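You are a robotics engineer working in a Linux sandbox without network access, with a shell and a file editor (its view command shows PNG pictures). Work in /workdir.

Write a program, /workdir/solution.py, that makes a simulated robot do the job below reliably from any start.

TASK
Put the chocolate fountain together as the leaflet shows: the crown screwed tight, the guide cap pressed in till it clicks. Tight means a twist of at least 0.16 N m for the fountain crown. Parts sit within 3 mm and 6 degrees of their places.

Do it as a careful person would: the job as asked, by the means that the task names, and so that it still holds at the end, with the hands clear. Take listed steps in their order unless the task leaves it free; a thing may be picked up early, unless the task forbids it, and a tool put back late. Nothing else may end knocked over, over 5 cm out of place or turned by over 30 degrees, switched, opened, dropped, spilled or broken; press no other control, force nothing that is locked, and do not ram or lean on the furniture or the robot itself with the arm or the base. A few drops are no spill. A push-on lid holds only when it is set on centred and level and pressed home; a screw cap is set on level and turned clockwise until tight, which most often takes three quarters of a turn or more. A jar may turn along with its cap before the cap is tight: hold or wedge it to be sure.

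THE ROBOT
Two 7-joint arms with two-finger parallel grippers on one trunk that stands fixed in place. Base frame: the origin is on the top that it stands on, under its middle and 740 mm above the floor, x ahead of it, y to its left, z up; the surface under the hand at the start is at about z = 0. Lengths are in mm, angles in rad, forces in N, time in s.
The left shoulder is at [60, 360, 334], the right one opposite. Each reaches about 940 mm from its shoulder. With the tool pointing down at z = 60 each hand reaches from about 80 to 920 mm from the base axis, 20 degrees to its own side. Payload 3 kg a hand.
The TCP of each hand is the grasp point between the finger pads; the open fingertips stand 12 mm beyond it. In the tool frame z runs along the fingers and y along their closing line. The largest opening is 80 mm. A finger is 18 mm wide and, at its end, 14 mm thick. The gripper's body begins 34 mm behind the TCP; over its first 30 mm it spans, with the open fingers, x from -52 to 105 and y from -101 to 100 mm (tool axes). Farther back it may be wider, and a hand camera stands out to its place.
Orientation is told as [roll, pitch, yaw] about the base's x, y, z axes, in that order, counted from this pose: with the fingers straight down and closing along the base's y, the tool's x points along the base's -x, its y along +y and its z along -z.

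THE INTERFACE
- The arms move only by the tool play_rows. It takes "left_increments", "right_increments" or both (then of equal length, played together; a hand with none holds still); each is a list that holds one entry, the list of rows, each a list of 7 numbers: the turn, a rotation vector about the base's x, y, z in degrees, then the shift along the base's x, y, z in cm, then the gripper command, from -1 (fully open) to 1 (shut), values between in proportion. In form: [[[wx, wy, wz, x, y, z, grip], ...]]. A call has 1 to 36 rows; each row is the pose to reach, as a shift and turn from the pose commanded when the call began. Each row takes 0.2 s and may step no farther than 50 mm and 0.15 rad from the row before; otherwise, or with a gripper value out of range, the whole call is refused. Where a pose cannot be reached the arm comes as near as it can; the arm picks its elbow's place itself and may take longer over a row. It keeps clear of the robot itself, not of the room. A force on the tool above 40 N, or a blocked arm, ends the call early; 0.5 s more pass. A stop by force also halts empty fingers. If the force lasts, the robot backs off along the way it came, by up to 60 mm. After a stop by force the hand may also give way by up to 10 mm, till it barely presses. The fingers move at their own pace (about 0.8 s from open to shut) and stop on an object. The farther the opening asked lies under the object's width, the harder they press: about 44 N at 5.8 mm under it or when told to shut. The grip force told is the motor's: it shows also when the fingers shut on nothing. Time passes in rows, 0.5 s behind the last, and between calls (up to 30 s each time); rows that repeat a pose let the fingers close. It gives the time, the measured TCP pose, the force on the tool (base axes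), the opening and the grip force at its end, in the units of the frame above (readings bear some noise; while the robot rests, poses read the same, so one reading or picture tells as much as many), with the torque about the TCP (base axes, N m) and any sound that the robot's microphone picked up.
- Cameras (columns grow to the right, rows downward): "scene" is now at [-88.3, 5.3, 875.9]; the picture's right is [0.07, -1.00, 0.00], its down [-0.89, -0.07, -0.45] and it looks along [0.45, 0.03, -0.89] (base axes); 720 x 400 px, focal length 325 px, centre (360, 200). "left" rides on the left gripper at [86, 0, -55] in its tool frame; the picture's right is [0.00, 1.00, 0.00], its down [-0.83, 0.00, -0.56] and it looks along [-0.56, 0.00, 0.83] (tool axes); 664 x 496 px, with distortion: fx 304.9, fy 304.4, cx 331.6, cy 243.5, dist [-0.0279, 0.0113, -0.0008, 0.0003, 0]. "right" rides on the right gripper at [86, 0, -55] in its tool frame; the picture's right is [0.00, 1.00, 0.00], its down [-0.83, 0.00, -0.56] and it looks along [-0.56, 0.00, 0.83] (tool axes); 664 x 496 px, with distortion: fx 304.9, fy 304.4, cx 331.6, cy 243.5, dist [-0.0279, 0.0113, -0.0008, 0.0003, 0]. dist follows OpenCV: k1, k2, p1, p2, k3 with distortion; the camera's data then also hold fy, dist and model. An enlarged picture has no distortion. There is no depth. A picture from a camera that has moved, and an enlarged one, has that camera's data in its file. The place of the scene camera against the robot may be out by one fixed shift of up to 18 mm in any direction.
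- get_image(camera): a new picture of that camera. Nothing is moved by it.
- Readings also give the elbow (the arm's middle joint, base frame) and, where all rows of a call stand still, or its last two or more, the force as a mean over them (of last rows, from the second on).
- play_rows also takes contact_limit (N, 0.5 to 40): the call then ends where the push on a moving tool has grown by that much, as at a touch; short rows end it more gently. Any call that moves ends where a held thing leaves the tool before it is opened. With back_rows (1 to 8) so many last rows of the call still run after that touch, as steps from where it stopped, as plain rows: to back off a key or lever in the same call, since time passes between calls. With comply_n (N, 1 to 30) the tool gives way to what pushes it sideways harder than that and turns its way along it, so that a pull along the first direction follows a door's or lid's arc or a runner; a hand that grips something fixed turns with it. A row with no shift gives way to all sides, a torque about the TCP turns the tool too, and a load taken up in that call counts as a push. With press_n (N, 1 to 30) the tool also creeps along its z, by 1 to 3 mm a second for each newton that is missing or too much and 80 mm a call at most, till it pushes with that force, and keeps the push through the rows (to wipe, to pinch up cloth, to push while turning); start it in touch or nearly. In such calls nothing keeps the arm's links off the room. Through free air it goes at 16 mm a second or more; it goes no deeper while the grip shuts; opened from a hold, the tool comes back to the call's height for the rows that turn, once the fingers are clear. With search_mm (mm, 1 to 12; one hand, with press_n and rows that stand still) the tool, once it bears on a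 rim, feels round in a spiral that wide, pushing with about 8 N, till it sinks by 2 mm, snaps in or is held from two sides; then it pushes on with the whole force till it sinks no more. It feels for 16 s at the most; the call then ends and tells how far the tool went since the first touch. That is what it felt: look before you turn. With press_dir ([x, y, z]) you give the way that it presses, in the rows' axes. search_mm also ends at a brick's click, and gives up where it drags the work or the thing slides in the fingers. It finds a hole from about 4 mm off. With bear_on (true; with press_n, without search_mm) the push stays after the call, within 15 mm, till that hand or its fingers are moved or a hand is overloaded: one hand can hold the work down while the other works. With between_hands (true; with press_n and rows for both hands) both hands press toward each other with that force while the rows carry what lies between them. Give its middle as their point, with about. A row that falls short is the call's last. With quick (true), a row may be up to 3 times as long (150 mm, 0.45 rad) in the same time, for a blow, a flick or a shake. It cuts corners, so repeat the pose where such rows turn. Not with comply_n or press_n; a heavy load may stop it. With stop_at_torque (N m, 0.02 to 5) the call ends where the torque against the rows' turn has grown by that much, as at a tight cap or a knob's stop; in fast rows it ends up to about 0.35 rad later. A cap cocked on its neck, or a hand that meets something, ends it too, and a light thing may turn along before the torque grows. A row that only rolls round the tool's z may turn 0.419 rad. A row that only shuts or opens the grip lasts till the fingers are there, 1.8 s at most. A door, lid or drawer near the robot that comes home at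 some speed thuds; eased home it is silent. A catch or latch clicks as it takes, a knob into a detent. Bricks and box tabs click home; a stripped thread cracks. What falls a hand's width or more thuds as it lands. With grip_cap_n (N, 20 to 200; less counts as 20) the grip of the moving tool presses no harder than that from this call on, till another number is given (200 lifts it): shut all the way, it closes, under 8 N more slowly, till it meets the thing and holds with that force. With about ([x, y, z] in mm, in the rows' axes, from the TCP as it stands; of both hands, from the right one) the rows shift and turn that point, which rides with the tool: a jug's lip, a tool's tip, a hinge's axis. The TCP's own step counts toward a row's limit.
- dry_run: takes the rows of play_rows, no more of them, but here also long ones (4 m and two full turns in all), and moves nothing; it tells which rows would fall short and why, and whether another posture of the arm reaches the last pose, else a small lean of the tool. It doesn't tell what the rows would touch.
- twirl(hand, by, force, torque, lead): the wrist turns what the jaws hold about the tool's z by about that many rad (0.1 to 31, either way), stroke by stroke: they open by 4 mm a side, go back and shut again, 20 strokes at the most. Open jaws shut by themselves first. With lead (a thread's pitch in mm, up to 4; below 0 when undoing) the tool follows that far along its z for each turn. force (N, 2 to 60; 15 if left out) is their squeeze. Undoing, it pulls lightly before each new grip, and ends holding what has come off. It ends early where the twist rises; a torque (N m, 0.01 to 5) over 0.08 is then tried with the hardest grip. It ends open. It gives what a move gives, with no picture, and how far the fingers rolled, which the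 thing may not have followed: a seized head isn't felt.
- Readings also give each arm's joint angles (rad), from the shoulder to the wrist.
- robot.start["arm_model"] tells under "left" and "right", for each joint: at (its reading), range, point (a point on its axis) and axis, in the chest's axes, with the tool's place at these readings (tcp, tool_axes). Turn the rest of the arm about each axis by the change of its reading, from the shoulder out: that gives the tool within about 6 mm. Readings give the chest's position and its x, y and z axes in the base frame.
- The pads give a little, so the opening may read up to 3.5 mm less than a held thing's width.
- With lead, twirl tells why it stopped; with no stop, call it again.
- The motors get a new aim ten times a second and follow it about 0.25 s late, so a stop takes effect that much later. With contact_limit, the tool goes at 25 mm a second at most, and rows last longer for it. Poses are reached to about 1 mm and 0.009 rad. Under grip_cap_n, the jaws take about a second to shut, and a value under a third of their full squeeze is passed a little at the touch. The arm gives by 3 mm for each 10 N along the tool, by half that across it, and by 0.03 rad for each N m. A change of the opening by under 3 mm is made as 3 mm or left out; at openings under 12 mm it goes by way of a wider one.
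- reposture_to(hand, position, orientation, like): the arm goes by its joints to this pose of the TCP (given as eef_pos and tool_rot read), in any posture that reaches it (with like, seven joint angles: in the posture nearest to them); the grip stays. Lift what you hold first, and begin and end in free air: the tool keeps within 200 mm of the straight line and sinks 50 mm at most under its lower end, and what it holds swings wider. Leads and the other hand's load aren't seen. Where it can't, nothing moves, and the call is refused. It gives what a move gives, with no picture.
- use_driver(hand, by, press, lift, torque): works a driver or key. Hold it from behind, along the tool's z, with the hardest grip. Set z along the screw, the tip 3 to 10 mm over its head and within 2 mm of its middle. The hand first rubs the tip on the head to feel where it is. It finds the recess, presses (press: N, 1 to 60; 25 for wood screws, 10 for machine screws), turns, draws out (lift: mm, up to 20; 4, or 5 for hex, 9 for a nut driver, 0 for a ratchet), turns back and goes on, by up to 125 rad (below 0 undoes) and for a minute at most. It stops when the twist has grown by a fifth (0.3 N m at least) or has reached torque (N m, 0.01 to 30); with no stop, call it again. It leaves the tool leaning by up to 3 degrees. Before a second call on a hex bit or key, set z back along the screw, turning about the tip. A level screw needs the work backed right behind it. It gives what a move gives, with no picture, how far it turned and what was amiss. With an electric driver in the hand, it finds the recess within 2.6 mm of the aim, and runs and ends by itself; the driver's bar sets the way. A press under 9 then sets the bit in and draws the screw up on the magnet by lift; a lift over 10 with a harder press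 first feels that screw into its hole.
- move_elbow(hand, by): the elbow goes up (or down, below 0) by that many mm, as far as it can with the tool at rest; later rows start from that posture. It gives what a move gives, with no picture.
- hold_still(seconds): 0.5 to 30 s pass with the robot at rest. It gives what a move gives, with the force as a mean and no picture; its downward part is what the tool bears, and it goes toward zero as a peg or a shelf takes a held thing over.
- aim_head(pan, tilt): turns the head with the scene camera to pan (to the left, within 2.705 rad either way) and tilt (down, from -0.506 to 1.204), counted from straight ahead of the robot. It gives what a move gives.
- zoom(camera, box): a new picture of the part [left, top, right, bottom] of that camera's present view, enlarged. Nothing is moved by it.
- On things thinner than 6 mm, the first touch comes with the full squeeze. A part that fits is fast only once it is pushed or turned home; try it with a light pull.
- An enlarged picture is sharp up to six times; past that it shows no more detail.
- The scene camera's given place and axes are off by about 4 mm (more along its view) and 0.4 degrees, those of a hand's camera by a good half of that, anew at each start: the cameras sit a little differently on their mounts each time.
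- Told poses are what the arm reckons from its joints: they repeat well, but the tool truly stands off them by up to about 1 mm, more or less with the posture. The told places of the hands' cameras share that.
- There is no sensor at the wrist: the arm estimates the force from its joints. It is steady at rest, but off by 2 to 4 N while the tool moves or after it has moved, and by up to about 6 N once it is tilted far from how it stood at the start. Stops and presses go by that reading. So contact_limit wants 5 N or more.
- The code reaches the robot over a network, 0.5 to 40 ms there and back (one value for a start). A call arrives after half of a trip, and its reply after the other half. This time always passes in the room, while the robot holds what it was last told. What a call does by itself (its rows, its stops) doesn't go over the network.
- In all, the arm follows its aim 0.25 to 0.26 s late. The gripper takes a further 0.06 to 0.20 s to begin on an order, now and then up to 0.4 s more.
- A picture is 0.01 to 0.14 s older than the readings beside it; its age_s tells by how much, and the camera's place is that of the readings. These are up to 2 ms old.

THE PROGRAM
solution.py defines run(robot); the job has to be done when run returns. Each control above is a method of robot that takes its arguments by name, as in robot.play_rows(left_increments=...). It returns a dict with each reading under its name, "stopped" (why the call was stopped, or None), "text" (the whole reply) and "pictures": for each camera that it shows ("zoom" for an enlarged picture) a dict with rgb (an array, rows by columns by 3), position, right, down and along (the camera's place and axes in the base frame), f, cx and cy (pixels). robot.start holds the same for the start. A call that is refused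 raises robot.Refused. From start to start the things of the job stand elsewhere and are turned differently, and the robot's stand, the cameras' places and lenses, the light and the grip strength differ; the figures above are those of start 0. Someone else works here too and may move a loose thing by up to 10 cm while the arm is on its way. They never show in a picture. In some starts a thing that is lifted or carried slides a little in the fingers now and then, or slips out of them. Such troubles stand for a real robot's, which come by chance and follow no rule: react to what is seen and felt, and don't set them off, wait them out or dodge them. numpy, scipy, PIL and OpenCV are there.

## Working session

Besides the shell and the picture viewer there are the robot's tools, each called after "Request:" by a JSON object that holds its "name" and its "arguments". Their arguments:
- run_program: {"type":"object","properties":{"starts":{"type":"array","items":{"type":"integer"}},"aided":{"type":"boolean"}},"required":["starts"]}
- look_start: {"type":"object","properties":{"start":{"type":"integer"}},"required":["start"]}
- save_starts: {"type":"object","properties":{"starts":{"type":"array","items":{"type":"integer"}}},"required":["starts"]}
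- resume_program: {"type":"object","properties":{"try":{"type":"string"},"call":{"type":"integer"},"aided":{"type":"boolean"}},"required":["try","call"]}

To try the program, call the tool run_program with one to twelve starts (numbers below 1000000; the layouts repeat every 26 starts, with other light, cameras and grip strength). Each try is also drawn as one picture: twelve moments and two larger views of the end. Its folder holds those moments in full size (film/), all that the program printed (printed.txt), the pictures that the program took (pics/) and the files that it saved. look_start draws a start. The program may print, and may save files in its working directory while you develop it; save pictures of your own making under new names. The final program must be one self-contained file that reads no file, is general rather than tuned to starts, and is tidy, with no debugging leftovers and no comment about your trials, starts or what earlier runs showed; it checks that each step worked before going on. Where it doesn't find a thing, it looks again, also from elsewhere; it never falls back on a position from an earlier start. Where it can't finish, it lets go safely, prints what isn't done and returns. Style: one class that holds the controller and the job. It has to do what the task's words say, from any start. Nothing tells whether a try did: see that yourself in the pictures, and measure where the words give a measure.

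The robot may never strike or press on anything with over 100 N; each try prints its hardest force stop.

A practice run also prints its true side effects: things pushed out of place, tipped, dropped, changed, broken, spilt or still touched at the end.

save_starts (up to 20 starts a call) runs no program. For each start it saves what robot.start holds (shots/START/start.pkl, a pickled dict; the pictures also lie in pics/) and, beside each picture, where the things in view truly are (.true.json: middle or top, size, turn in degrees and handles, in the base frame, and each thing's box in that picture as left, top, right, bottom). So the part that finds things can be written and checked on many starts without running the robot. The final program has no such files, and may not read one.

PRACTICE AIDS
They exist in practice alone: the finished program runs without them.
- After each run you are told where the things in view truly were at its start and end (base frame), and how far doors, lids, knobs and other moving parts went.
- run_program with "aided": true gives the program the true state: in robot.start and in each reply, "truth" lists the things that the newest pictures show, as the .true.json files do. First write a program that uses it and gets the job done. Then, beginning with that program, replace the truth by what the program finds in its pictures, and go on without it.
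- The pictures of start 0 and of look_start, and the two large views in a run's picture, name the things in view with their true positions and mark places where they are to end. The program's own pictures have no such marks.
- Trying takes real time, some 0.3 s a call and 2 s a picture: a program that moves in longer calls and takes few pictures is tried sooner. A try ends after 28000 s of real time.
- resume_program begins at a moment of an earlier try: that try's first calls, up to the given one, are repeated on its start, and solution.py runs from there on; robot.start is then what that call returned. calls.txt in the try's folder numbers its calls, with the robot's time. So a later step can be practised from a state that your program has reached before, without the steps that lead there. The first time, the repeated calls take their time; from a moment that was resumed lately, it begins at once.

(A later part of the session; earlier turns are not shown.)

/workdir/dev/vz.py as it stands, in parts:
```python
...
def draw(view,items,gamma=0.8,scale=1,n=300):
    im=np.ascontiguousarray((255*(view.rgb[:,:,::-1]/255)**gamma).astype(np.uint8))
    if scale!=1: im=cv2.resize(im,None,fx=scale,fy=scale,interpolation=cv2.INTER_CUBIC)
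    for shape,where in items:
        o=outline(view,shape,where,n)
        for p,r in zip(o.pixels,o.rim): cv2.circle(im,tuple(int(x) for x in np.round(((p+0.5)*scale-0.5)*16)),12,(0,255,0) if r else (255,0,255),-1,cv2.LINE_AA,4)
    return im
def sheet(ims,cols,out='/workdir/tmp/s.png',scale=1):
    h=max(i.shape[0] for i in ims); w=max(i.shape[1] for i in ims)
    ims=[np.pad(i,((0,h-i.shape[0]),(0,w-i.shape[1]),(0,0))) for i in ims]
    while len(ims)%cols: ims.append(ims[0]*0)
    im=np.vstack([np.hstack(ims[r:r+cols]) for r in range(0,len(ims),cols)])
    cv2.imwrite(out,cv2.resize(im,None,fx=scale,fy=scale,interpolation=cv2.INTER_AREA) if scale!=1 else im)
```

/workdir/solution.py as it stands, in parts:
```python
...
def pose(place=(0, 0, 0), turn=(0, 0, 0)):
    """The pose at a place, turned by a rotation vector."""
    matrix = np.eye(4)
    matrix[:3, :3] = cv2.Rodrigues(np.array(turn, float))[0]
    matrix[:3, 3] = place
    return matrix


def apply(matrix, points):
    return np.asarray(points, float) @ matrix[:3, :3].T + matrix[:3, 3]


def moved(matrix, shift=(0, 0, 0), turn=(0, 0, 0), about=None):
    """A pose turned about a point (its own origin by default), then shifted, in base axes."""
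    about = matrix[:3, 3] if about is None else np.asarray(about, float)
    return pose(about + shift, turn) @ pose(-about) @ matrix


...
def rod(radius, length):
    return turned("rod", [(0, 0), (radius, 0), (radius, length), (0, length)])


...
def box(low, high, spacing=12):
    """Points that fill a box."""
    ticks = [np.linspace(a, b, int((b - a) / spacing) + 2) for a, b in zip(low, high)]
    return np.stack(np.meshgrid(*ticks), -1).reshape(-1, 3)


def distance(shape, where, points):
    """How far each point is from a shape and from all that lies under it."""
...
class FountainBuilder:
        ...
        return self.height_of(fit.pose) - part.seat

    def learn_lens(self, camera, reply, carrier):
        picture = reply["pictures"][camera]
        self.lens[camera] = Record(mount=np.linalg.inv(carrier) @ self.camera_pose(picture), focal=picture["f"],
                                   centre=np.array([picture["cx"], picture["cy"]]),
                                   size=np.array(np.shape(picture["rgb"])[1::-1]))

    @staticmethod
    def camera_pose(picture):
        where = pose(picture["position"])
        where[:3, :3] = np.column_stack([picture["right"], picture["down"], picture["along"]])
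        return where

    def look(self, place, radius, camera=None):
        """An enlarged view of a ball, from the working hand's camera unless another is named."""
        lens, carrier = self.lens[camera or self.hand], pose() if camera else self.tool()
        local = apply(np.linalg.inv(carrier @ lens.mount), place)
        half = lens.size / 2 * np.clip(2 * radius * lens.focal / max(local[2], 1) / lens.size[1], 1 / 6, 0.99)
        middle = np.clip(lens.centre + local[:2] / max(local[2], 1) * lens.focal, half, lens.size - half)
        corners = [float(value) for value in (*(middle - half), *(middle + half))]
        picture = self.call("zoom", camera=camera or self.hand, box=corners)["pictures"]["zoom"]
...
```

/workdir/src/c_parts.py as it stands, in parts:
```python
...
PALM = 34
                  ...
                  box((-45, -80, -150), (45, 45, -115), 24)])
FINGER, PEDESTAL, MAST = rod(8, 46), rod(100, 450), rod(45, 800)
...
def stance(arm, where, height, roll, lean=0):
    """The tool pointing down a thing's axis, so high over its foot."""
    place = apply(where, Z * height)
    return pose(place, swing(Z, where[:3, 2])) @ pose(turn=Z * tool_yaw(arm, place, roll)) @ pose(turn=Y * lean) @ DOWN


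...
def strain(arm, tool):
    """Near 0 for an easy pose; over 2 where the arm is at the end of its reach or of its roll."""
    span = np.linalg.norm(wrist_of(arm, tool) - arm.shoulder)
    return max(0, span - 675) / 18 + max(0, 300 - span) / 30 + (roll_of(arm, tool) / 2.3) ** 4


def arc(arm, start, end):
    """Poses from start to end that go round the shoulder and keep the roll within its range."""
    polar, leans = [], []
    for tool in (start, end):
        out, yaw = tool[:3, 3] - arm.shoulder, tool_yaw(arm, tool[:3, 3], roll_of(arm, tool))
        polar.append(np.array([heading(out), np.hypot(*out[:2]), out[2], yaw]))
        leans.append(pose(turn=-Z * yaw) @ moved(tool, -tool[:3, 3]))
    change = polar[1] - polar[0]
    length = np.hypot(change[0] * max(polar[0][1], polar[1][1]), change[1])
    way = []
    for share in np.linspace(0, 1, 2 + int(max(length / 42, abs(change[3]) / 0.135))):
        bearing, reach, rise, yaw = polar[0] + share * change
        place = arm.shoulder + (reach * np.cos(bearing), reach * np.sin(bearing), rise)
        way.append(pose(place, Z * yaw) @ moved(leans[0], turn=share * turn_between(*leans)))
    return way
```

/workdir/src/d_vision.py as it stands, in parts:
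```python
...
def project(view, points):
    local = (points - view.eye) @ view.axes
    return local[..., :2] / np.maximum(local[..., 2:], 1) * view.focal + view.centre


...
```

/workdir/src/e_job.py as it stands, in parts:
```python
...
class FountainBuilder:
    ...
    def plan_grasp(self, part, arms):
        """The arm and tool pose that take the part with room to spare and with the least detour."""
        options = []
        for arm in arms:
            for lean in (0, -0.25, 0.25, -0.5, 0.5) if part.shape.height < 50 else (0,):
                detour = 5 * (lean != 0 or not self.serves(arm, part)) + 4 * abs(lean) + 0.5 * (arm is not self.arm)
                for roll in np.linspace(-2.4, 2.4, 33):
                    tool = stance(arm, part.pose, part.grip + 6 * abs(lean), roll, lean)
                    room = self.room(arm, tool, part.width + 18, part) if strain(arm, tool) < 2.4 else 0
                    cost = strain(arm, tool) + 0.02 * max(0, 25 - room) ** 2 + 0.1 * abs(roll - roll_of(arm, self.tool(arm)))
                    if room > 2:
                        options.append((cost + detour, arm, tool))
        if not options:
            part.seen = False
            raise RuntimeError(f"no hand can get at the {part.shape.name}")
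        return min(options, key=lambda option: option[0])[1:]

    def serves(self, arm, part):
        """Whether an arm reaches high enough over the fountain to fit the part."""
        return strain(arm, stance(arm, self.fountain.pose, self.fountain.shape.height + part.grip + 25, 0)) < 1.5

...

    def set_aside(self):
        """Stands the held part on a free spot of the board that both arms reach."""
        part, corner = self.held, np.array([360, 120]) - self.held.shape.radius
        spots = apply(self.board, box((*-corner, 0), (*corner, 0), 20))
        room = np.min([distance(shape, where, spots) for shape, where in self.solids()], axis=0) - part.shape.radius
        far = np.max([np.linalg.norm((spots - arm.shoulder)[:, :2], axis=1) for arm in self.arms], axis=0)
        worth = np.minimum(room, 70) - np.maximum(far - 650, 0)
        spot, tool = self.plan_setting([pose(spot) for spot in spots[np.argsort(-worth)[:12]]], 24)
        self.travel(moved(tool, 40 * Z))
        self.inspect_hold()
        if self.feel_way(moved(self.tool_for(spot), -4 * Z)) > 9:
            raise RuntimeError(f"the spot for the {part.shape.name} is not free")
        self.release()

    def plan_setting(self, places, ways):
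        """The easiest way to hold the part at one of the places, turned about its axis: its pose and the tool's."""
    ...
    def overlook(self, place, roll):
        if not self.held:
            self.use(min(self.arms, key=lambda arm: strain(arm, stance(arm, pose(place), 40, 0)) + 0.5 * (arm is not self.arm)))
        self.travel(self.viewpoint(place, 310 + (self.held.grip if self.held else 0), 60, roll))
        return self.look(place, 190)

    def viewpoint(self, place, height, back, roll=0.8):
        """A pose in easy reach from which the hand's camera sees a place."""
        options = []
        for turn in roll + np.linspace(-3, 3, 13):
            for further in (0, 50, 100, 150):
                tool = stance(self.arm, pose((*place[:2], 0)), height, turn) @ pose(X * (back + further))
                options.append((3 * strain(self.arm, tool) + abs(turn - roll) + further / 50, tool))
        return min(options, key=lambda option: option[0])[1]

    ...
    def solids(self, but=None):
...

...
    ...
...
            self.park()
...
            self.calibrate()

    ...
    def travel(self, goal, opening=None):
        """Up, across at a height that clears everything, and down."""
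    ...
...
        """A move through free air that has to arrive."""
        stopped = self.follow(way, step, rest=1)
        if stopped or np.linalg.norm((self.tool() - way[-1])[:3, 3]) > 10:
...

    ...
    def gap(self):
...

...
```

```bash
        """Measures how the held part sits in the fingers."""
        part, tool = self.held, self.tool()
        where, (across, closing, along) = tool @ self.hold, tool[:3, :3].T
        guesses = [moved(where, turn=closing * tip, about=tool[:3, 3]) for tip in np.linspace(-0.1, 0.1, 7)]
        fit = measure(self.close_ups(part, where), part.shape, guesses, grid(6, 1, across, along), (1, 1, 0.03, 0.1))
        if fit.match < 0.45:
            raise RuntimeError(f"the {part.shape.name} can't be made out in the fingers")
        self.hold = np.linalg.inv(tool) @ fit.pose

    def inspect_top(self):
        """Measures where the fountain's top is. Says whether it was there."""
        fountain, axis = self.fountain, self.fountain.pose[:3, 2]
        view = self.look(apply(fountain.pose, Z * (fountain.shape.height - 12)), 28)
        view.solids.append((self.held.shape, self.tool() @ self.hold))
        fit = measure([view], fountain.shape, [fountain.pose], grid(6, 1), (2, 0.3, 1e-4, 0.1))
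        fountain.seen = fit.match > 0.5
        if fountain.seen:
            top = apply(fit.pose, Z * fountain.shape.height)
            where = moved(fit.pose, turn=swing(fit.pose[:3, 2], axis), about=top)
            fountain.pose = moved(where, -self.height_of(where) * axis)
        return fountain.seen

    def inspect_seat(self, part):
        """Measures a part that has been set on the fountain, from a second side if need be."""
        axis, roll = self.fountain.pose[:3, 2], roll_of(self.arm, self.tool())
        seat = moved(part.pose, -self.rise(part) * axis)
        top = apply(self.fountain.pose, Z * max(part.seat + part.shape.height, self.fountain.shape.height))
        for turn in (roll, roll - np.copysign(1.5, roll)):
            self.travel(self.viewpoint(top, top[2] + 30, 30, turn), 80)
            fit = measure(self.close_ups(part, seat, 14), part.shape, [seat], np.arange(-3, 14, 0.7)[:, None] * axis,
                          (0.5, 2, 0.01, 0.1))
            part.seen = fit.match > 0.5 and np.linalg.norm(np.cross(fit.pose[:3, 3] - top, axis)) < 3.5
            if part.seen:
                part.pose = fit.pose
                return
        raise RuntimeError(f"the {part.shape.name} is not on its seat")

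    def learn_lens(self, camera, reply, carrier):
        picture = reply["pictures"][camera]
        view = view_of(picture)
        mount = pose(view.eye)
        mount[:3, :3] = view.axes
        self.lens[camera] = Record(mount=np.linalg.inv(carrier) @ mount, focal=view.focal, centre=view.centre,
                                   size=np.array(view.rgb.shape[1::-1]))

    def look(self, place, radius, camera=None):
        """An enlarged view of a ball, from the working hand's camera unless another is named."""
        lens, carrier = self.lens[camera or self.arm.name], pose() if camera else self.tool()
        local = apply(np.linalg.inv(carrier @ lens.mount), place)
        scale = lens.focal / max(local[2], 1)
        half = lens.size / 2 * np.clip(2 * radius * scale / lens.size[1], 1 / 6, 0.99)
        middle = np.clip(lens.centre + local[:2] * scale, half, lens.size - half)
        corners = np.hstack([middle - half, middle + half]).tolist()
        view = view_of(self.call("zoom", camera=camera or self.arm.name, box=corners)["pictures"]["zoom"])
        if not camera:
            view.solids += [(FINGER, carrier @ pose((0, side * (self.gap() / 2 + 8), -PALM))) for side in (-1, 1)]
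            if self.arm.lens_error is not None:
                view.eye -= carrier[:3, :3] @ self.arm.lens_error
        return view

    # ------------------------------------------------------------ keeping clear

    def loose(self):
        return [part for part in self.parts if part is not self.held]

    def solids(self, but=None):
        return [(thing.shape, thing.pose) for thing in [self.fountain] + self.loose()
                if thing.pose is not None and thing is not but]

    def room(self, arm, tool, opening, but=None, load=np.zeros((0, 3))):
        """The gap that the hand, the forearm and a load leave to everything else."""
        body, wrist = apply(tool, np.vstack([HAND, load])), wrist_of(arm, tool)
        fingers = apply(tool, [(x, side * (opening / 2 + y), z) for side in (-1, 1) for x in (-9, 9)
                               for y, z in ((0, 12), (14, 12), (26, -20))])
        elbow = (wrist + arm.shoulder) / 2 + 230 * Z
        points = np.vstack([body, fingers, wrist, wrist + (elbow - wrist) / 4])
        girth = np.repeat([0, 60], [len(points) - 2, 2])
        things = self.solids(but) + ([] if self.leaflet is None else [(LEAFLET, self.leaflet)])
        robot = [(MAST, pose())] + [(PEDESTAL, pose(each.shoulder * (1, 1, 0))) for each in self.arms]
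        return min([(distance(shape, where, points) - girth).min() for shape, where in things]
                   + [distance(shape, where, body).min() for shape, where in robot] + [body[:, 2].min() - BOARD_TOP])

    # ------------------------------------------------------------ moving

    def use(self, arm):
        if arm is not self.arm:
            self.park()
            self.arm = arm
        if arm.lens_error is None and any(thing.seen for thing in [self.fountain] + self.loose()):
            self.calibrate()

    def park(self):
        self.travel(stance(self.arm, pose((400, 480 * self.arm.side, 0)), 350, 0.8))

    def travel(self, goal, opening=None):
        """Up, across at a height that clears everything, and down."""
        start = self.tool()
        load = apply(self.hold, self.held.shape.edges[::12, :3]) if self.held else np.zeros((0, 3))
        self.arm.opening = opening or self.arm.opening
        low = max(start[2, 3], goal[2, 3])
        for height in np.arange(low, max(low + 1, 450), 15):
            way = arc(self.arm, *(moved(end, Z * (height - end[2, 3])) for end in (start, goal)))
            if all(self.room(self.arm, tool, self.arm.opening, load=load) > 18 for tool in way[1:]):
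                break
        self.move(way + [goal])

    def move(self, way, step=45):
        """A move through free air that has to arrive."""
        stopped = self.follow(way, step, rest=1)
        if stopped or np.linalg.norm((self.tool() - way[-1])[:3, 3]) > 10:
            raise RuntimeError(f"the {self.arm.name} hand did not get there ({stopped or 'out of reach'})")

    def settle(self, goal):
        for _ in range(2):
            if np.linalg.norm((self.tool() - goal)[:3, 3]) > 0.4 or np.linalg.norm(turn_between(self.tool(), goal)) > 0.005:
                self.follow([goal])

    def feel_way(self, goal):
        """Moves slowly till the goal or a touch. Returns how much of the way is left."""
        left = np.inf
        while left > 2.5:
            before, stopped = left, self.follow([goal], 4.9, contact_limit=7)
            left = np.linalg.norm((self.tool() - goal)[:3, 3])
            if not stopped or before - left < 1.5:
                break
        return left

    def spin(self, yaw, **options):
        """Rolls the tool about its own axis, anticlockwise as seen from above."""
        start = self.tool()
        way = [start @ pose(turn=-Z * turn) for turn in np.linspace(0, yaw, 2 + int(abs(yaw) / 0.35))[1:]]
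        if self.follow(way, turn_step=0.4, rest=1, **options):
            raise RuntimeError("the hand was stopped while turning")

    def follow(self, way, step=45, turn_step=0.14, rest=0, **options):
        """Plays a way of tool poses. Returns why it was stopped, if it was."""
        poses = [self.tool()]
        for goal in way:
            last = poses[-1]
            shift, turn = (goal - last)[:3, 3], turn_between(last, goal)
            count = 1 + int(max(np.linalg.norm(shift) / step, np.linalg.norm(turn) / turn_step))
            poses += [moved(last, shift * share, turn * share) for share in np.arange(1, count + 1) / count]
        poses += poses[-1:] * rest
        for first in range(0, len(poses) - 1, 36):
            origin, grip = poses[first], 1 - self.arm.opening / 40
            rows = np.array([[*np.degrees(turn_between(origin, where)), *(where - origin)[:3, 3] / 10, grip]
                             for where in poses[first + 1:first + 37]])
            stopped = self.call("play_rows", **{self.arm.name + "_increments": [rows.tolist()]}, **options)["stopped"]
            if self.held and self.gap() < 0.7 * self.held.width:
                part, self.held = self.held, None
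                part.pose, part.seen = pose((*self.tool()[:2, 3], BOARD_TOP)), False
                raise RuntimeError(f"the {part.shape.name} slipped out")
            if stopped:
                return stopped
        return None

    def set_opening(self, opening):
        self.arm.opening = opening
        self.follow([self.tool()])

    def call(self, name, **arguments):
        reply = getattr(self.robot, name)(**arguments)
        self.readings.update(reply)
        return reply

    def tool(self, arm=None):
        name = (arm or self.arm).name
        turn = Rotation.from_euler("xyz", self.readings[name + "_tool_rot"]).as_rotvec()
        return pose(self.readings[name + "_eef_pos"], turn) @ DOWN

    def gap(self):
        return self.readings[self.arm.name + "_finger_gap"]

    def torque(self):
        return np.array(self.readings[self.arm.name + "_wrist_torque"])


def run(robot):
    FountainBuilder(robot).run()
E
python3 - <<'E'
p='/workdir/src/c_parts.py'; s=open(p).read()
s=s.replace("ROLL_MIDDLE = -np.pi / 4\n","ROLL_MIDDLE, STROKE = -np.pi / 4, 4.9\nGIVE = 0.3  # mm per N along the tool\n")
open(p,'w').write(s)
p='/workdir/src/b_shapes.py'; s=open(p).read()
s=s.replace("ticks = [np.linspace(a, b, int((b - a) / spacing) + 2) for a, b in zip(low, high)]","ticks = [np.linspace(a, b, int(np.ceil((b - a) / spacing)) + 1) for a, b in zip(low, high)]")
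open(p,'w').write(s)
p='/workdir/src/d_vision.py'; s=open(p).read()
s=s.replace('''def hidden(shape''','''def view_of(picture):
    return Record(rgb=np.float32(picture["rgb"]), eye=np.array(picture["position"], float), focal=picture["f"],
                  axes=np.column_stack([picture["right"], picture["down"], picture["along"]]),
                  centre=np.array([picture["cx"], picture["cy"]]) - 0.5, solids=[], known=[], fields={}, blurred={})


def hidden(shape''',1).replace("EDGE_FLOOR = 3.0\n\n\n","EDGE_FLOOR = 3.0\n\n").replace("EDGE_FLOOR = 3.0\n\n","EDGE_FLOOR = 3.0\n\n\n")
open(p,'w').write(s)
p='/workdir/dev/debug.py'; s=open(p).read()
s=s.replace("h=s.hand; print","h=s.arm.name; print").replace("print('lens error',s.hand,_f(s.lens_error[s.hand],2))","print('lens error',s.arm.name,_f(s.arm.lens_error,2))").replace("s.hand+'_force'","s.arm.name+'_force'")
a=s.index("    def plan_grasp"); b=s.index("    def wring")
s=s[:a]+'''    def plan_grasp(s,part,arms):
        h,t=_Base.plan_grasp(s,part,arms)
        if len(arms)==1: print('grasp',h.name,'roll %.1f'%roll_of(h,t),'lean %.2f'%angle(-t[:3,2],part.pose[:3,2]),'room %.0f'%s.room(h,t,part.width+18,part),'strain %.1f'%strain(h,t),'elbow',s.readings[h.name+'_elbow'],'q',_f(s.readings[h.name+'_joint angles'],1))
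        return h,t
'''+s[b:]
s=s.replace('''        r=None
        try: r=_Base.inspect_seat(s,part); return r
        finally: s.vs('seat %s'%(r if r is None else round(r,1)),part.shape,part.pose)''','''        try: _Base.inspect_seat(s,part)
        finally:
            s.vs('seat %.1f'%s.rise(part),part.shape,part.pose)
            y={t['name']:t['yaw'] for t in getattr(s,'lastT',[])}
            if 'fountain crown' in y and 'riser tube' in y and part.shape is CROWN: print('   crown rel yaw %.0f'%((y['fountain crown']-y['riser tube'])%360))''')
s=s.replace("(r['stopped'] or '')[:90]","('touch' if 'as much as was asked' in (r['stopped'] or '') else (r['stopped'] or '')[:200])")
s=s.replace("        if r.get('truth'):","        if name=='play_rows' and r[s.arm.name+'_elbow'][2]<400: print('   LOW ELBOW #%d'%s.n,s.arm.name,r[s.arm.name+'_elbow'],r[s.arm.name+'_eef_pos'])\n        if 'short' in r['text']: print('   SHORT #%d'%s.n,[l[:200] for l in r['text'].split('\\n') if 'short' in l])\n        if r.get('truth'):")
open(p,'w').write(s)
E
cat > dev/mock.py <<'E'
# kinematic stand-in: checks row limits, reach, clearance, sim time on all layouts
import pickle,sys,json,glob
exec(''.join(open(f'/workdir/src/{n}.py').read() for n in ('a_geometry','b_shapes','c_parts','d_vision','e_job')))
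from scipy.spatial.transform import Rotation
def truth(s):
    T={}
    for f in glob.glob(f'/workdir/shots/{s%26}/pics/*.true.json'):
        for t in json.load(open(f))['things']: T[(t['name'],tuple(t['centre']))]=t
    return list(T.values())
class Fake:
    class Refused(Exception): pass
    def __init__(s,n): s.start=pickle.load(open(f'/workdir/shots/{n}/start.pkl','rb')); s.t=0; s.worst=(99,''); s.strain=(0,''); s.calls=0
    def play_rows(s,contact_limit=None,press_n=None,**k):
        b=s.b; (key,(rows,)),=k.items(); h=b.arm.name; assert key.startswith(h) and len(rows)<=36
        T0=last=b.tool(); s.calls+=1; s.t+=0.5+0.2*len(rows)
        for r in rows:
            T=moved(T0,np.array(r[3:6])*10,np.radians(r[:3])); w=turn_between(last,T); d=np.linalg.norm((T-last)[:3,3])
            assert d<=50 and (np.linalg.norm(w)<=0.15 or (d<1e-6 and np.linalg.norm(w)<0.419)),(d,w)
            st=strain(b.arm,T); s.strain=max(s.strain,(round(st,1),b.parts[0].shape.name if b.parts else '',h,tuple(T[:3,3].round())))
            if b.board is not None and b.parts and np.linalg.norm((T-b.fountain.pose)[:2,3])>35:
                load=apply(b.hold,b.held.shape.edges[::12,:3]) if b.held and T[2,3]-b.held.grip>45 else np.zeros((0,3))
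                s.worst=min(s.worst,(round(b.room(b.arm,T,b.gap(),b.parts[0],load)),b.parts[0].shape.name,h,tuple(T[:3,3].round())))
            last=T
        gap=(1-rows[-1][6])*40
        if gap==0 and b.parts: gap=b.width
        R=Rotation.from_matrix(last[:3,:3]@DOWN[:3,:3].T).as_euler('xyz')
        return {'stopped':None,'text':'snap',h+'_eef_pos':last[:3,3],h+'_tool_rot':R,h+'_finger_gap':gap,h+'_wrist_torque':[0,0,0.3*(press_n or 0)/25]}
class Mock(FountainBuilder):
    def survey(s):
        for s.arm in s.arms: s.park()
        T=truth(s.n); B=[t for t in T if 'board' in t['name']][0]; s.board=pose((*B['centre'][:2],12),Z*np.radians(B['yaw']))
        L=[t for t in T if 'leaflet' in t['name']]
        s.leaflet=pose((*L[0]['centre'][:2],0),Z*np.radians(L[0]['yaw'])) if L else s.board@pose((0,280,-12))
        for th in [s.fountain]+s.parts:
            t=[t for t in T if th.shape.name in t['name'] and t['size'][0]<200][0]; T.remove(t)
            u=apply(np.linalg.inv(s.board),t['centre']); out=s.board[:3,:3]@(X*np.sign(u[0]) if abs(u[0])-390>abs(u[1])-150 else Y*np.sign(u[1]))
            P=pose(t['centre'],np.cross(Z,out)*np.radians(t['tilt']))@pose(-Z*th.shape.height/2,Z*np.radians(t['yaw']))
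            if t['tilt']<2: P[2,3]=12
            th.pose,th.seen=P,True
    def look(s,*a): s.pics+=1
    def take_stock(s,*a): pass
    def inspect(s,*a): s.pics+=1
    def inspect_hold(s): s.pics+=1
    def inspect_top(s): s.pics+=1; return True
    def close_on(s,part,w): s.width=w; FountainBuilder.close_on(s,part,w)
    def calibrate(s):
        FountainBuilder.calibrate(s); s.arm.lens_error=np.zeros(3)
    def close_ups(s,part,where,slack): s.pics+=1; s.ret=where if part.shape is not CROWN or s.cr else moved(where,6*Z); s.cr|=part.shape is CROWN; return s
    def take(s,part):
        FountainBuilder.take(s,part); s.log.append(s.arm.name[0].upper()+('%.0f'%(10*angle(s.hold[:3,2],-Z)) if angle(s.hold[:3,2],-Z)>0.1 else '')+('!%.0f'%r if (r:=s.room(s.arm,moved(s.tool(),-30*Z),part.width+18))<14 else ''))
    def set_aside(s): FountainBuilder.set_aside(s); s.log.append('>'+str(s.parts[0].pose[:2,3].round().astype(int)))
def measure(b,*a): return Record(pose=b.ret,match=1)
for n in map(int,sys.argv[1:]):
    f=Fake(n); b=Mock(f); f.b=b; b.n=n; b.pics=0; b.log=[]; b.cr=False; b.width=0
    import io,contextlib; o=io.StringIO()
    with contextlib.redirect_stdout(o): b.run()
    print(n,'t%.0f'%f.t,' '.join(b.log),'| room',*f.worst[:3],[int(x) for x in f.worst[3]],'| strain',*f.strain[:3],[int(x) for x in f.strain[3]],'' if 'together' in o.getvalue() and 'again' not in o.getvalue() else o.getvalue()[:300])
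E
export OMP_NUM_THREADS=1 OPENBLAS_NUM_THREADS=1; time (python3 dev/mock.py $(seq 0 12) > tmp/a.txt 2>&1 &  python3 dev/mock.py $(seq 13 25) > tmp/b.txt 2>&1; wait); cat tmp/a.txt tmp/b.txt
```

```text
0 t317 L L R R R R R R R R | room 13 middle tier right [392, -38, 275] | strain 1.3 crown right [441, -29, 288] 
1 t314 R R R R R R R R R L | room 14 large tier right [486, -118, 275] | strain 2.1 riser tube right [386, -368, 145] 
2 t351 R R L R R L L5 >[441 175] L L L L | room 13 middle tier left [408, 7, 275] | strain 1.3 crown left [448, -23, 288] 
3 t334 R5!12 >[618 -10] L L L L R R R R R L | room 7 drive coupling right [604, -58, 71] | strain 2.5 riser tube left [408, -317, 383] 
4 t310 R R R R R R L L L L | room 13 middle tier right [537, -57, 275] | strain 1.8 large tier right [424, 319, 310] 
5 t321 R R R L L L R!12 L L L | room 12 spacer right [377, -89, 31] | strain 1.3 crown left [501, -14, 288] 
6 t365 R5!10 >[ 403 -117] R2!11 L!12 L L R5!11 >[ 410 -212] R R R L L L | room 4 drive coupling right [403, -117, 67] | strain 1.5 drive coupling right [403, -117, 182] 
7 t316 R R R R R R R L L L | room 13 middle tier right [541, -52, 275] | strain 1.3 crown left [499, -25, 288] 
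8 t314 R R R R R R R R L L | room 13 middle tier right [512, -82, 275] | strain 1.5 large tier right [434, 307, 310] 
9 t343 R R R L R L R R L L | room 13 middle tier left [473, -12, 275] | strain 1.3 large tier left [408, 345, 92] 
10 t319 R R R R R R R R R L | room 13 middle tier right [423, -66, 275] | strain 2.1 riser tube right [378, -429, 149] 
11 t316 R R R R R R R L L L | room 13 middle tier right [459, -144, 275] | strain 1.9 spacer right [391, -384, 140] 
12 t348 R3 >[ 413 -116] R!10 R R R R L R R R L | room 7 drive coupling right [413, -116, 25] | strain 2.3 spacer right [379, -390, 140] 
13 t322 L!14 L R R R R R R L L | room 13 middle tier right [493, -157, 275] | strain 1.3 crown left [466, -115, 288] 
14 t357 R5!8 >[ 336 -194] L L L L L L L5!12 >[ 202 -165] L L L L | room 0 spacer left [189, -290, 310] | strain 2.0 spacer left [202, -349, 445] 
15 t369 R R R L >[435 -36] R R R R R R L >[ 413 -155] R | room 10 riser tube right [671, -266, 345] | strain 2.0 riser tube right [389, -368, 145] 
16 t323 R R R L L L R L L L | room 13 middle tier left [528, 73, 275] | strain 1.3 crown left [493, 38, 288] 
17 t365 R5!8 >[394 154] L L L L L5 >[ 415 -162] R L R R L L | room 7 drive coupling right [605, -64, 71] | strain 3.1 riser tube left [384, -342, 383] 
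18 t317 L L L L R!8 R R R R L | room 8 spacer right [480, -219, 31] | strain 3.2 riser tube left [403, -341, 368] 
19 t363 R R R >[439  93] L L R R L R L!13 L | room 13 crown left [575, 256, 36] | strain 2.2 spacer left [363, -356, 310] 
20 t343 R5!8 >[515 100] R5!11 R R L R R R R R L | room 3 drive coupling right [515, 100, 67] | strain 1.6 drive coupling right [515, 100, 310] 
21 t329 L L L R R R L L R R | room 13 middle tier right [462, -49, 275] | strain 3.0 spacer left [521, -273, 350] 
22 t312 R R R R R R R L!11 L L | room 11 small tier left [480, 25, 44] | strain 1.3 crown left [440, -112, 288] 
23 t331 R R R L R R R R L L | room 13 middle tier right [479, -65, 275] | strain 1.3 crown left [441, -97, 288] 
24 t299 R R R R R R R R R R | room 13 middle tier right [499, -120, 275] | strain 2.1 riser tube right [382, -408, 149] 
25 t326 R R R R R L R R L L | room 14 guide cap left [529, -58, 281] | strain 1.3 crown left [495, -84, 288] 
real	1m50.480s
user	2m59.064s
sys	0m0.576s
```

```bash
cd /workdir; python3 - <<'E'
p='/workdir/src/e_job.py'; s=open(p).read()
def rep(a,b):
    global s
    assert a in s,a
    s=s.replace(a,b)
a=s.index("    def set_aside(self):"); b=s.index("        self.travel(moved(tool, 40 * Z))")
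s=s[:a]+'''    def set_aside(self):
        """Stands the held part on a free spot of the board from where it is easy to take and fit."""
        part, corner = self.held, np.array([365, 125]) - self.held.shape.radius
        spots = apply(self.board, box((*-corner, 0), (*corner, 0), 20))
        low, high = (np.min([distance(shape, where, spots + rise * Z) for shape, where in self.solids()], axis=0)
                     for rise in (0, part.grip + PALM + 10))
        effort = {arm.name: np.array([self.effort(arm, spot) for spot in spots]) for arm in self.arms}
        onward = np.min([effort[arm.name] + 9 * (not self.serves(arm, part)) for arm in self.arms], axis=0)
        cost = (np.maximum(part.shape.radius + 35 - low, 0) / 3 + np.maximum(90 - high, 0) / 15 + onward
                + effort[self.arm.name] + np.linalg.norm(spots - self.tool()[:3, 3], axis=1) / 1000)
        spot, tool = self.plan_setting([pose(spot) for spot in spots[np.argsort(cost)[:6]]], 24)
'''+s[b:]
rep('''                detour = 5 * (lean != 0 or not self.serves(arm, part)) + 4 * abs(lean) + 0.5 * (arm is not self.arm)
''','''                detour = 5 * (lean != 0 or not self.serves(arm, part)) + 4 * abs(lean) + 0.3 * (arm is not self.arm)
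                detour += self.effort(arm, part.pose[:3, 3])
''')
rep('''    def serves(self, arm, part):''','''    @staticmethod
    def effort(arm, place):
        """The strain of working at a place on the board and over it."""
        return sum(strain(arm, stance(arm, pose(place), height, 0)) for height in (30, 260))

    def serves(self, arm, part):''')
rep("self.use(min(self.arms, key=lambda arm: strain(arm, stance(arm, pose(place), 40, 0)) + 0.5 * (arm is not self.arm)))","self.use(min(self.arms, key=lambda arm: self.effort(arm, place) + 0.3 * (arm is not self.arm)))")
rep('''                options.append((3 * strain(self.arm, tool) + abs(turn - roll) + further / 50, tool))''','''                tight = max(0, 30 - self.room(self.arm, tool, 80)) / 5
                options.append((3 * strain(self.arm, tool) + tight + abs(turn - roll) + further / 50, tool))''')
rep("pose((400, 480 * self.arm.side, 0)), 350, 0.8))","pose((460, 690 * self.arm.side, 0)), 350, 0.8))")
a=s.index("    def travel(self"); b=s.index("    def move(self")
s=s[:a]+'''    def travel(self, goal, opening=None):
        """Goes to a pose by the lowest way that keeps clear of everything."""
        start, options = self.tool(), []
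        load = apply(self.hold, self.held.shape.edges[::12, :3]) if self.held else np.zeros((0, 3))
        self.arm.opening = opening or self.arm.opening
        for floor in np.arange(min(start[2, 3], goal[2, 3], 430), 440, 15):
            way = arc(self.arm, *(moved(end, Z * max(0, floor - end[2, 3])) for end in (start, goal)))
            out = [min(np.linalg.norm((tool - end)[:2, 3]) for end in (start, goal)) for tool in way]
            spare = min(self.room(self.arm, tool, max(self.gap(), self.arm.opening), load=load) - min(35, 8 + away / 3)
                        for tool, away in zip(way, out))
            options.append((spare, way))
            if spare > 0:
                break
        self.move(max(options, key=lambda option: option[0])[1] + [goal])

'''+s[b:]
open(p,'w').write(s)
p='/workdir/src/c_parts.py'; s=open(p).read()
rep("max(0, 300 - span) / 30","max(0, 275 - span) / 25")
rep("length = np.hypot(change[0] * max(polar[0][1], polar[1][1]), change[1])","length = np.linalg.norm([change[0] * max(polar[0][1], polar[1][1]), change[1], change[2]])")
rep("rod(100, 450)","rod(105, 900)")
open(p,'w').write(s)
E
export OMP_NUM_THREADS=1 OPENBLAS_NUM_THREADS=1; time (python3 dev/mock.py $(seq 0 12) > tmp/a.txt 2>&1 &  python3 dev/mock.py $(seq 13 25) > tmp/b.txt 2>&1; wait); cat tmp/a.txt tmp/b.txt
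cat > dev/e16.py <<'E'
def run(robot):
    for pan in (1.0,-1.0):
        robot.aim_head(pan=pan,tilt=0.75); robot.get_image(camera='scene')
E
cp dev/e16.py solution.py
```

```text
0 t316 L L R R R R R R R R | room 13 middle tier right [392, -38, 275] | strain 1.3 crown right [441, -29, 288] 
1 t322 R R R L R R R R R L | room 14 large tier left [489, -26, 275] | strain 1.5 riser tube right [386, -368, 145] 
2 t355 R R L L R L L5 >[ 476 -198] R R L L | room 13 middle tier left [408, 7, 275] | strain 1.3 crown left [448, -23, 288] 
3 t327 R5!12 >[ 570 -277] R R R R R R R R R L | room 7 drive coupling right [604, -58, 71] | strain 1.3 crown right [475, -59, 288] 
4 t326 R R R L R R L L L L | room 13 middle tier right [537, -57, 275] | strain 1.3 crown left [495, -30, 288] 
5 t324 R R R L L L R!12 L L L | room 12 spacer right [377, -89, 31] | strain 1.3 crown left [501, -14, 288] 
6 t361 R5!10 >[ 625 -188] R L!12 L L R5!11 >[ 405 -215] R R R L L L | room 6 drive coupling right [621, -73, 71] | strain 1.3 crown left [504, -29, 288] 
7 t332 L L R L R R R L L L | room 13 middle tier right [541, -52, 275] | strain 1.3 crown left [499, -25, 288] 
8 t322 R R R L R R R R L L | room 13 middle tier right [512, -82, 275] | strain 1.3 crown left [474, -49, 288] 
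9 t339 R R R L R L R L L L | room 13 middle tier left [473, -12, 275] | strain 1.3 large tier left [388, 345, 165] 
10 t325 R R R L R R R R R L | room 13 middle tier right [423, -66, 275] | strain 1.5 riser tube right [378, -429, 149] 
11 t315 R R R R R R R L L L | room 13 middle tier right [459, -144, 275] | strain 1.6 spacer right [380, -401, 155] 
12 t363 L2 >[616 112] L L R L R L R R L L | room 13 middle tier left [546, 22, 275] | strain 2.0 spacer right [367, -407, 155] 
13 t322 L!14 L R R R R R R L L | room 13 middle tier right [493, -157, 275] | strain 1.3 crown left [466, -115, 288] 
14 t346 R5!8 >[ 404 -189] R L L L L L L5!12 >[ 196 -304] L5!8 L L L | room 0 spacer left [196, -304, 68] | strain 1.9 drive coupling right [384, -199, 151] 
15 t375 R R R L >[444 261] R R R R R R L >[462 264] R | room 10 riser tube right [671, -266, 345] | strain 1.3 riser tube right [389, -368, 162] 
16 t323 R R R L L L R L L L | room 13 middle tier left [528, 73, 275] | strain 1.3 crown left [493, 38, 288] 
17 t353 R5!8 >[ 611 -176] R R R R R2 >[ 429 -204] R L R R L L | room 7 drive coupling right [605, -64, 71] | strain 1.5 riser tube right [384, -342, 159] 
18 t329 L L R L R!8 R R R R L | room 8 spacer right [480, -219, 31] | strain 1.3 crown right [457, -81, 288] 
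19 t368 R R R >[ 550 -188] L L R R L R L!13 L | room 13 crown left [575, 256, 36] | strain 1.8 spacer left [363, -356, 286] 
20 t342 R5!8 >[ 410 -325] R R R L R R R L L L | room 4 drive coupling right [410, -325, 26] | strain 2.7 drive coupling right [380, -328, 182] 
21 t348 L L L R R L L L R R | room 13 middle tier left [474, 25, 275] | strain 1.8 spacer left [521, -273, 256] 
22 t322 R R R L L L R L!11 L L | room 11 small tier left [480, 25, 44] | strain 1.3 crown left [440, -112, 288] 
23 t330 R R R L R R R R L L | room 13 middle tier right [479, -65, 275] | strain 1.3 crown left [441, -97, 288] 
24 t314 L L R R R R R R R R | room 13 middle tier right [499, -120, 275] | strain 1.5 riser tube right [382, -408, 149] 
25 t326 R R R R R L R R L L | room 14 guide cap left [529, -58, 281] | strain 1.3 crown left [495, -84, 288] 
real	2m54.357s
user	4m17.881s
sys	0m0.469s
```

Request:
{"name": "run_program", "arguments": {"starts": [26,40,41,47]}}

```text
start 26: the program ran to its end; ended at 4 s after 4 calls; force stops 0; side effects: none; picture: runs/023_start26/film.png
truly, at the start (base frame, mm): fountain base middle [441.0, -29.0, 55.0], turned 135.0 degrees; drive coupling middle [553.0, 68.0, 25.0], turned -145.0 degrees; white auger middle [539.0, -213.0, 77.0], turned 135.0 degrees; riser tube middle [670.0, -193.0, 86.0], turned -50.0 degrees; large tier middle [135.0, 162.0, 30.0], turned -96.0 degrees; black spacer middle [667.0, -367.0, 18.0], turned 53.0 degrees; middle tier middle [278.0, 42.0, 30.0], turned 135.0 degrees; black spacer middle [473.0, -197.0, 22.0], turned 114.0 degrees; small tier middle [401.0, 148.0, 30.0], turned 156.0 degrees; fountain crown middle [300.0, 205.0, 25.0], turned 135.0 degrees; guide cap middle [260.0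, 257.0, 27.0], turned 61.0 degrees; fountain board middle [448.0, -22.0, 12.0], turned 135.0 degrees
truly, at the end (base frame, mm): fountain base middle [441.0, -29.0, 55.0], turned 135.0 degrees; drive coupling middle [553.0, 68.0, 25.0], turned -145.0 degrees; white auger middle [539.0, -213.0, 77.0], turned 135.0 degrees; riser tube middle [670.0, -193.0, 86.0], turned -50.0 degrees; black spacer middle [667.0, -367.0, 18.0], turned 53.0 degrees; middle tier middle [278.0, 42.0, 30.0], turned 135.0 degrees; black spacer middle [473.0, -197.0, 22.0], turned 114.0 degrees; small tier middle [401.0, 148.0, 30.0], turned 156.0 degrees; fountain board middle [448.0, -22.0, 12.0], turned 135.0 degrees

start 40: the program ran to its end; ended at 4 s after 4 calls; force stops 0; side effects: none; picture: runs/023_start40/film.png
truly, at the start (base frame, mm): fountain base middle [400.0, -18.0, 55.0], turned 45.0 degrees; drive coupling middle [351.0, -131.0, 25.0], turned 43.0 degrees; white auger middle [216.0, -117.0, 77.0], turned 45.0 degrees; riser tube middle [74.0, -170.0, 86.0], turned 21.0 degrees; large tier middle [603.0, 308.0, 30.0], turned -27.0 degrees; black spacer middle [288.0, -336.0, 22.0], turned 119.0 degrees; middle tier middle [470.0, 145.0, 30.0], turned 45.0 degrees; black spacer middle [202.0, -349.0, 22.0], turned 149.0 degrees; small tier middle [593.0, -41.0, 30.0], turned -147.0 degrees; fountain crown middle [633.0, 124.0, 25.0], turned 45.0 degrees; guide cap middle [573.0, 74.0, 27.0], turned 25.0 degrees; fountain board middle [407.0, -25.0, 12.0], turned 45.0 degrees
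truly, at the end (base frame, mm): fountain base middle [400.0, -18.0, 55.0], turned 45.0 degrees; drive coupling middle [351.0, -131.0, 25.0], turned 43.0 degrees; white auger middle [216.0, -117.0, 77.0], turned 45.0 degrees; riser tube middle [74.0, -170.0, 86.0], turned 21.0 degrees; large tier middle [603.0, 308.0, 30.0], turned -27.0 degrees; black spacer middle [288.0, -336.0, 22.0], turned 119.0 degrees; middle tier middle [470.0, 145.0, 30.0], turned 45.0 degrees; black spacer middle [202.0, -349.0, 22.0], turned 149.0 degrees; small tier middle [593.0, -41.0, 30.0], turned -147.0 degrees; fountain crown middle [633.0, 124.0, 25.0], turned 45.0 degrees; guide cap middle [573.0, 74.0, 27.0], turned 25.0 degrees; fountain board middle [407.0, -25.0, 12.0], turned 45.0 degrees

start 41: the program ran to its end; ended at 4 s after 4 calls; force stops 0; side effects: none; picture: runs/023_start41/film.png
truly, at the start (base frame, mm): fountain base middle [640.0, -268.0, 52.0], turned -177.0 degrees; drive coupling middle [619.0, -113.0, 25.0], turned 99.0 degrees; white auger middle [430.0, -226.0, 77.0], turned 91.0 degrees; riser tube middle [389.0, -368.0, 86.0], turned -33.0 degrees; large tier middle [466.0, 342.0, 30.0], turned 93.0 degrees; black spacer middle [558.0, -424.0, 18.0], turned -76.0 degrees; middle tier middle [393.0, 132.0, 30.0], turned -85.0 degrees; black spacer middle [473.0, -153.0, 22.0], turned -3.0 degrees; small tier middle [624.0, 69.0, 30.0], turned 163.0 degrees; fountain crown middle [522.0, 161.0, 25.0], turned 81.0 degrees; guide cap middle [562.0, 296.0, 27.0], turned -161.0 degrees; fountain board middle [497.0, -25.0, 12.0], turned 91.0 degrees; fountain leaflet middle [213.0, -80.0, 133.0], turned 88.0 degrees
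truly, at the end (base frame, mm): fountain base middle [640.0, -268.0, 52.0], turned -177.0 degrees; drive coupling middle [619.0, -113.0, 25.0], turned 99.0 degrees; white auger middle [430.0, -226.0, 77.0], turned 91.0 degrees; riser tube middle [389.0, -368.0, 86.0], turned -33.0 degrees; black spacer middle [558.0, -424.0, 18.0], turned -76.0 degrees; middle tier middle [393.0, 132.0, 30.0], turned -85.0 degrees; black spacer middle [473.0, -153.0, 22.0], turned -3.0 degrees; small tier middle [624.0, 69.0, 30.0], turned 163.0 degrees; fountain crown middle [522.0, 161.0, 25.0], turned 81.0 degrees; guide cap middle [562.0, 296.0, 27.0], turned -161.0 degrees; fountain board middle [497.0, -25.0, 12.0], turned 91.0 degrees; fountain leaflet middle [213.0, -80.0, 133.0], turned 88.0 degrees

start 47: the program ran to its end; ended at 4 s after 4 calls; force stops 0; side effects: none; picture: runs/023_start47/film.png
truly, at the start (base frame, mm): fountain base middle [435.0, -7.0, 55.0], turned 142.0 degrees; drive coupling middle [573.0, 49.0, 25.0], turned 116.0 degrees; white auger middle [549.0, -202.0, 77.0], turned 136.0 degrees; riser tube middle [683.0, -41.0, 86.0], turned -14.0 degrees; large tier middle [146.0, 176.0, 30.0], turned -152.0 degrees; black spacer middle [785.0, -186.0, 22.0], turned -54.0 degrees; middle tier middle [282.0, 47.0, 30.0], turned 136.0 degrees; black spacer middle [521.0, -273.0, 22.0], turned 22.0 degrees; small tier middle [417.0, 226.0, 30.0], turned -75.0 degrees; fountain crown middle [300.0, 210.0, 25.0], turned 136.0 degrees; guide cap middle [317.0, 141.0, 27.0], turned 53.0 degrees; fountain board middle [453.0, -13.0, 12.0], turned 136.0 degrees; fountain leaflet middle [306.0, -308.0, 133.0], turned 146.0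 degrees
truly, at the end (base frame, mm): fountain base middle [435.0, -7.0, 55.0], turned 142.0 degrees; drive coupling middle [573.0, 49.0, 25.0], turned 116.0 degrees; white auger middle [549.0, -202.0, 77.0], turned 136.0 degrees; riser tube middle [683.0, -41.0, 86.0], turned -14.0 degrees; black spacer middle [785.0, -186.0, 22.0], turned -54.0 degrees; black spacer middle [521.0, -273.0, 22.0], turned 22.0 degrees; small tier middle [417.0, 226.0, 30.0], turned -75.0 degrees; fountain board middle [453.0, -13.0, 12.0], turned 136.0 degrees; fountain leaflet middle [306.0, -308.0, 133.0], turned 146.0 degrees
```

```bash
cd /workdir; python3 - <<'E'
exec(open('/workdir/dev/vz.py').read())
ims=[]
for s in (26,40,41):
    for f in sorted(glob.glob(f'runs/023_start{s}/pics/*scene.png'))[1:]:
        v=load(f); im=draw(v,[])
        for sd in (1,-1):
            for z,c in ((350,(0,0,255)),(0,(0,255,255)),(-740,(0,255,0))):
                p=project(v,np.array([460,690*sd,z.__float__()]))
                if abs(p).max()<2000: cv2.circle(im,tuple(int(x) for x in p),6,c,2)
        ims.append(im)
sheet(ims,2,scale=0.7)
E
```

```text
(no output)
```

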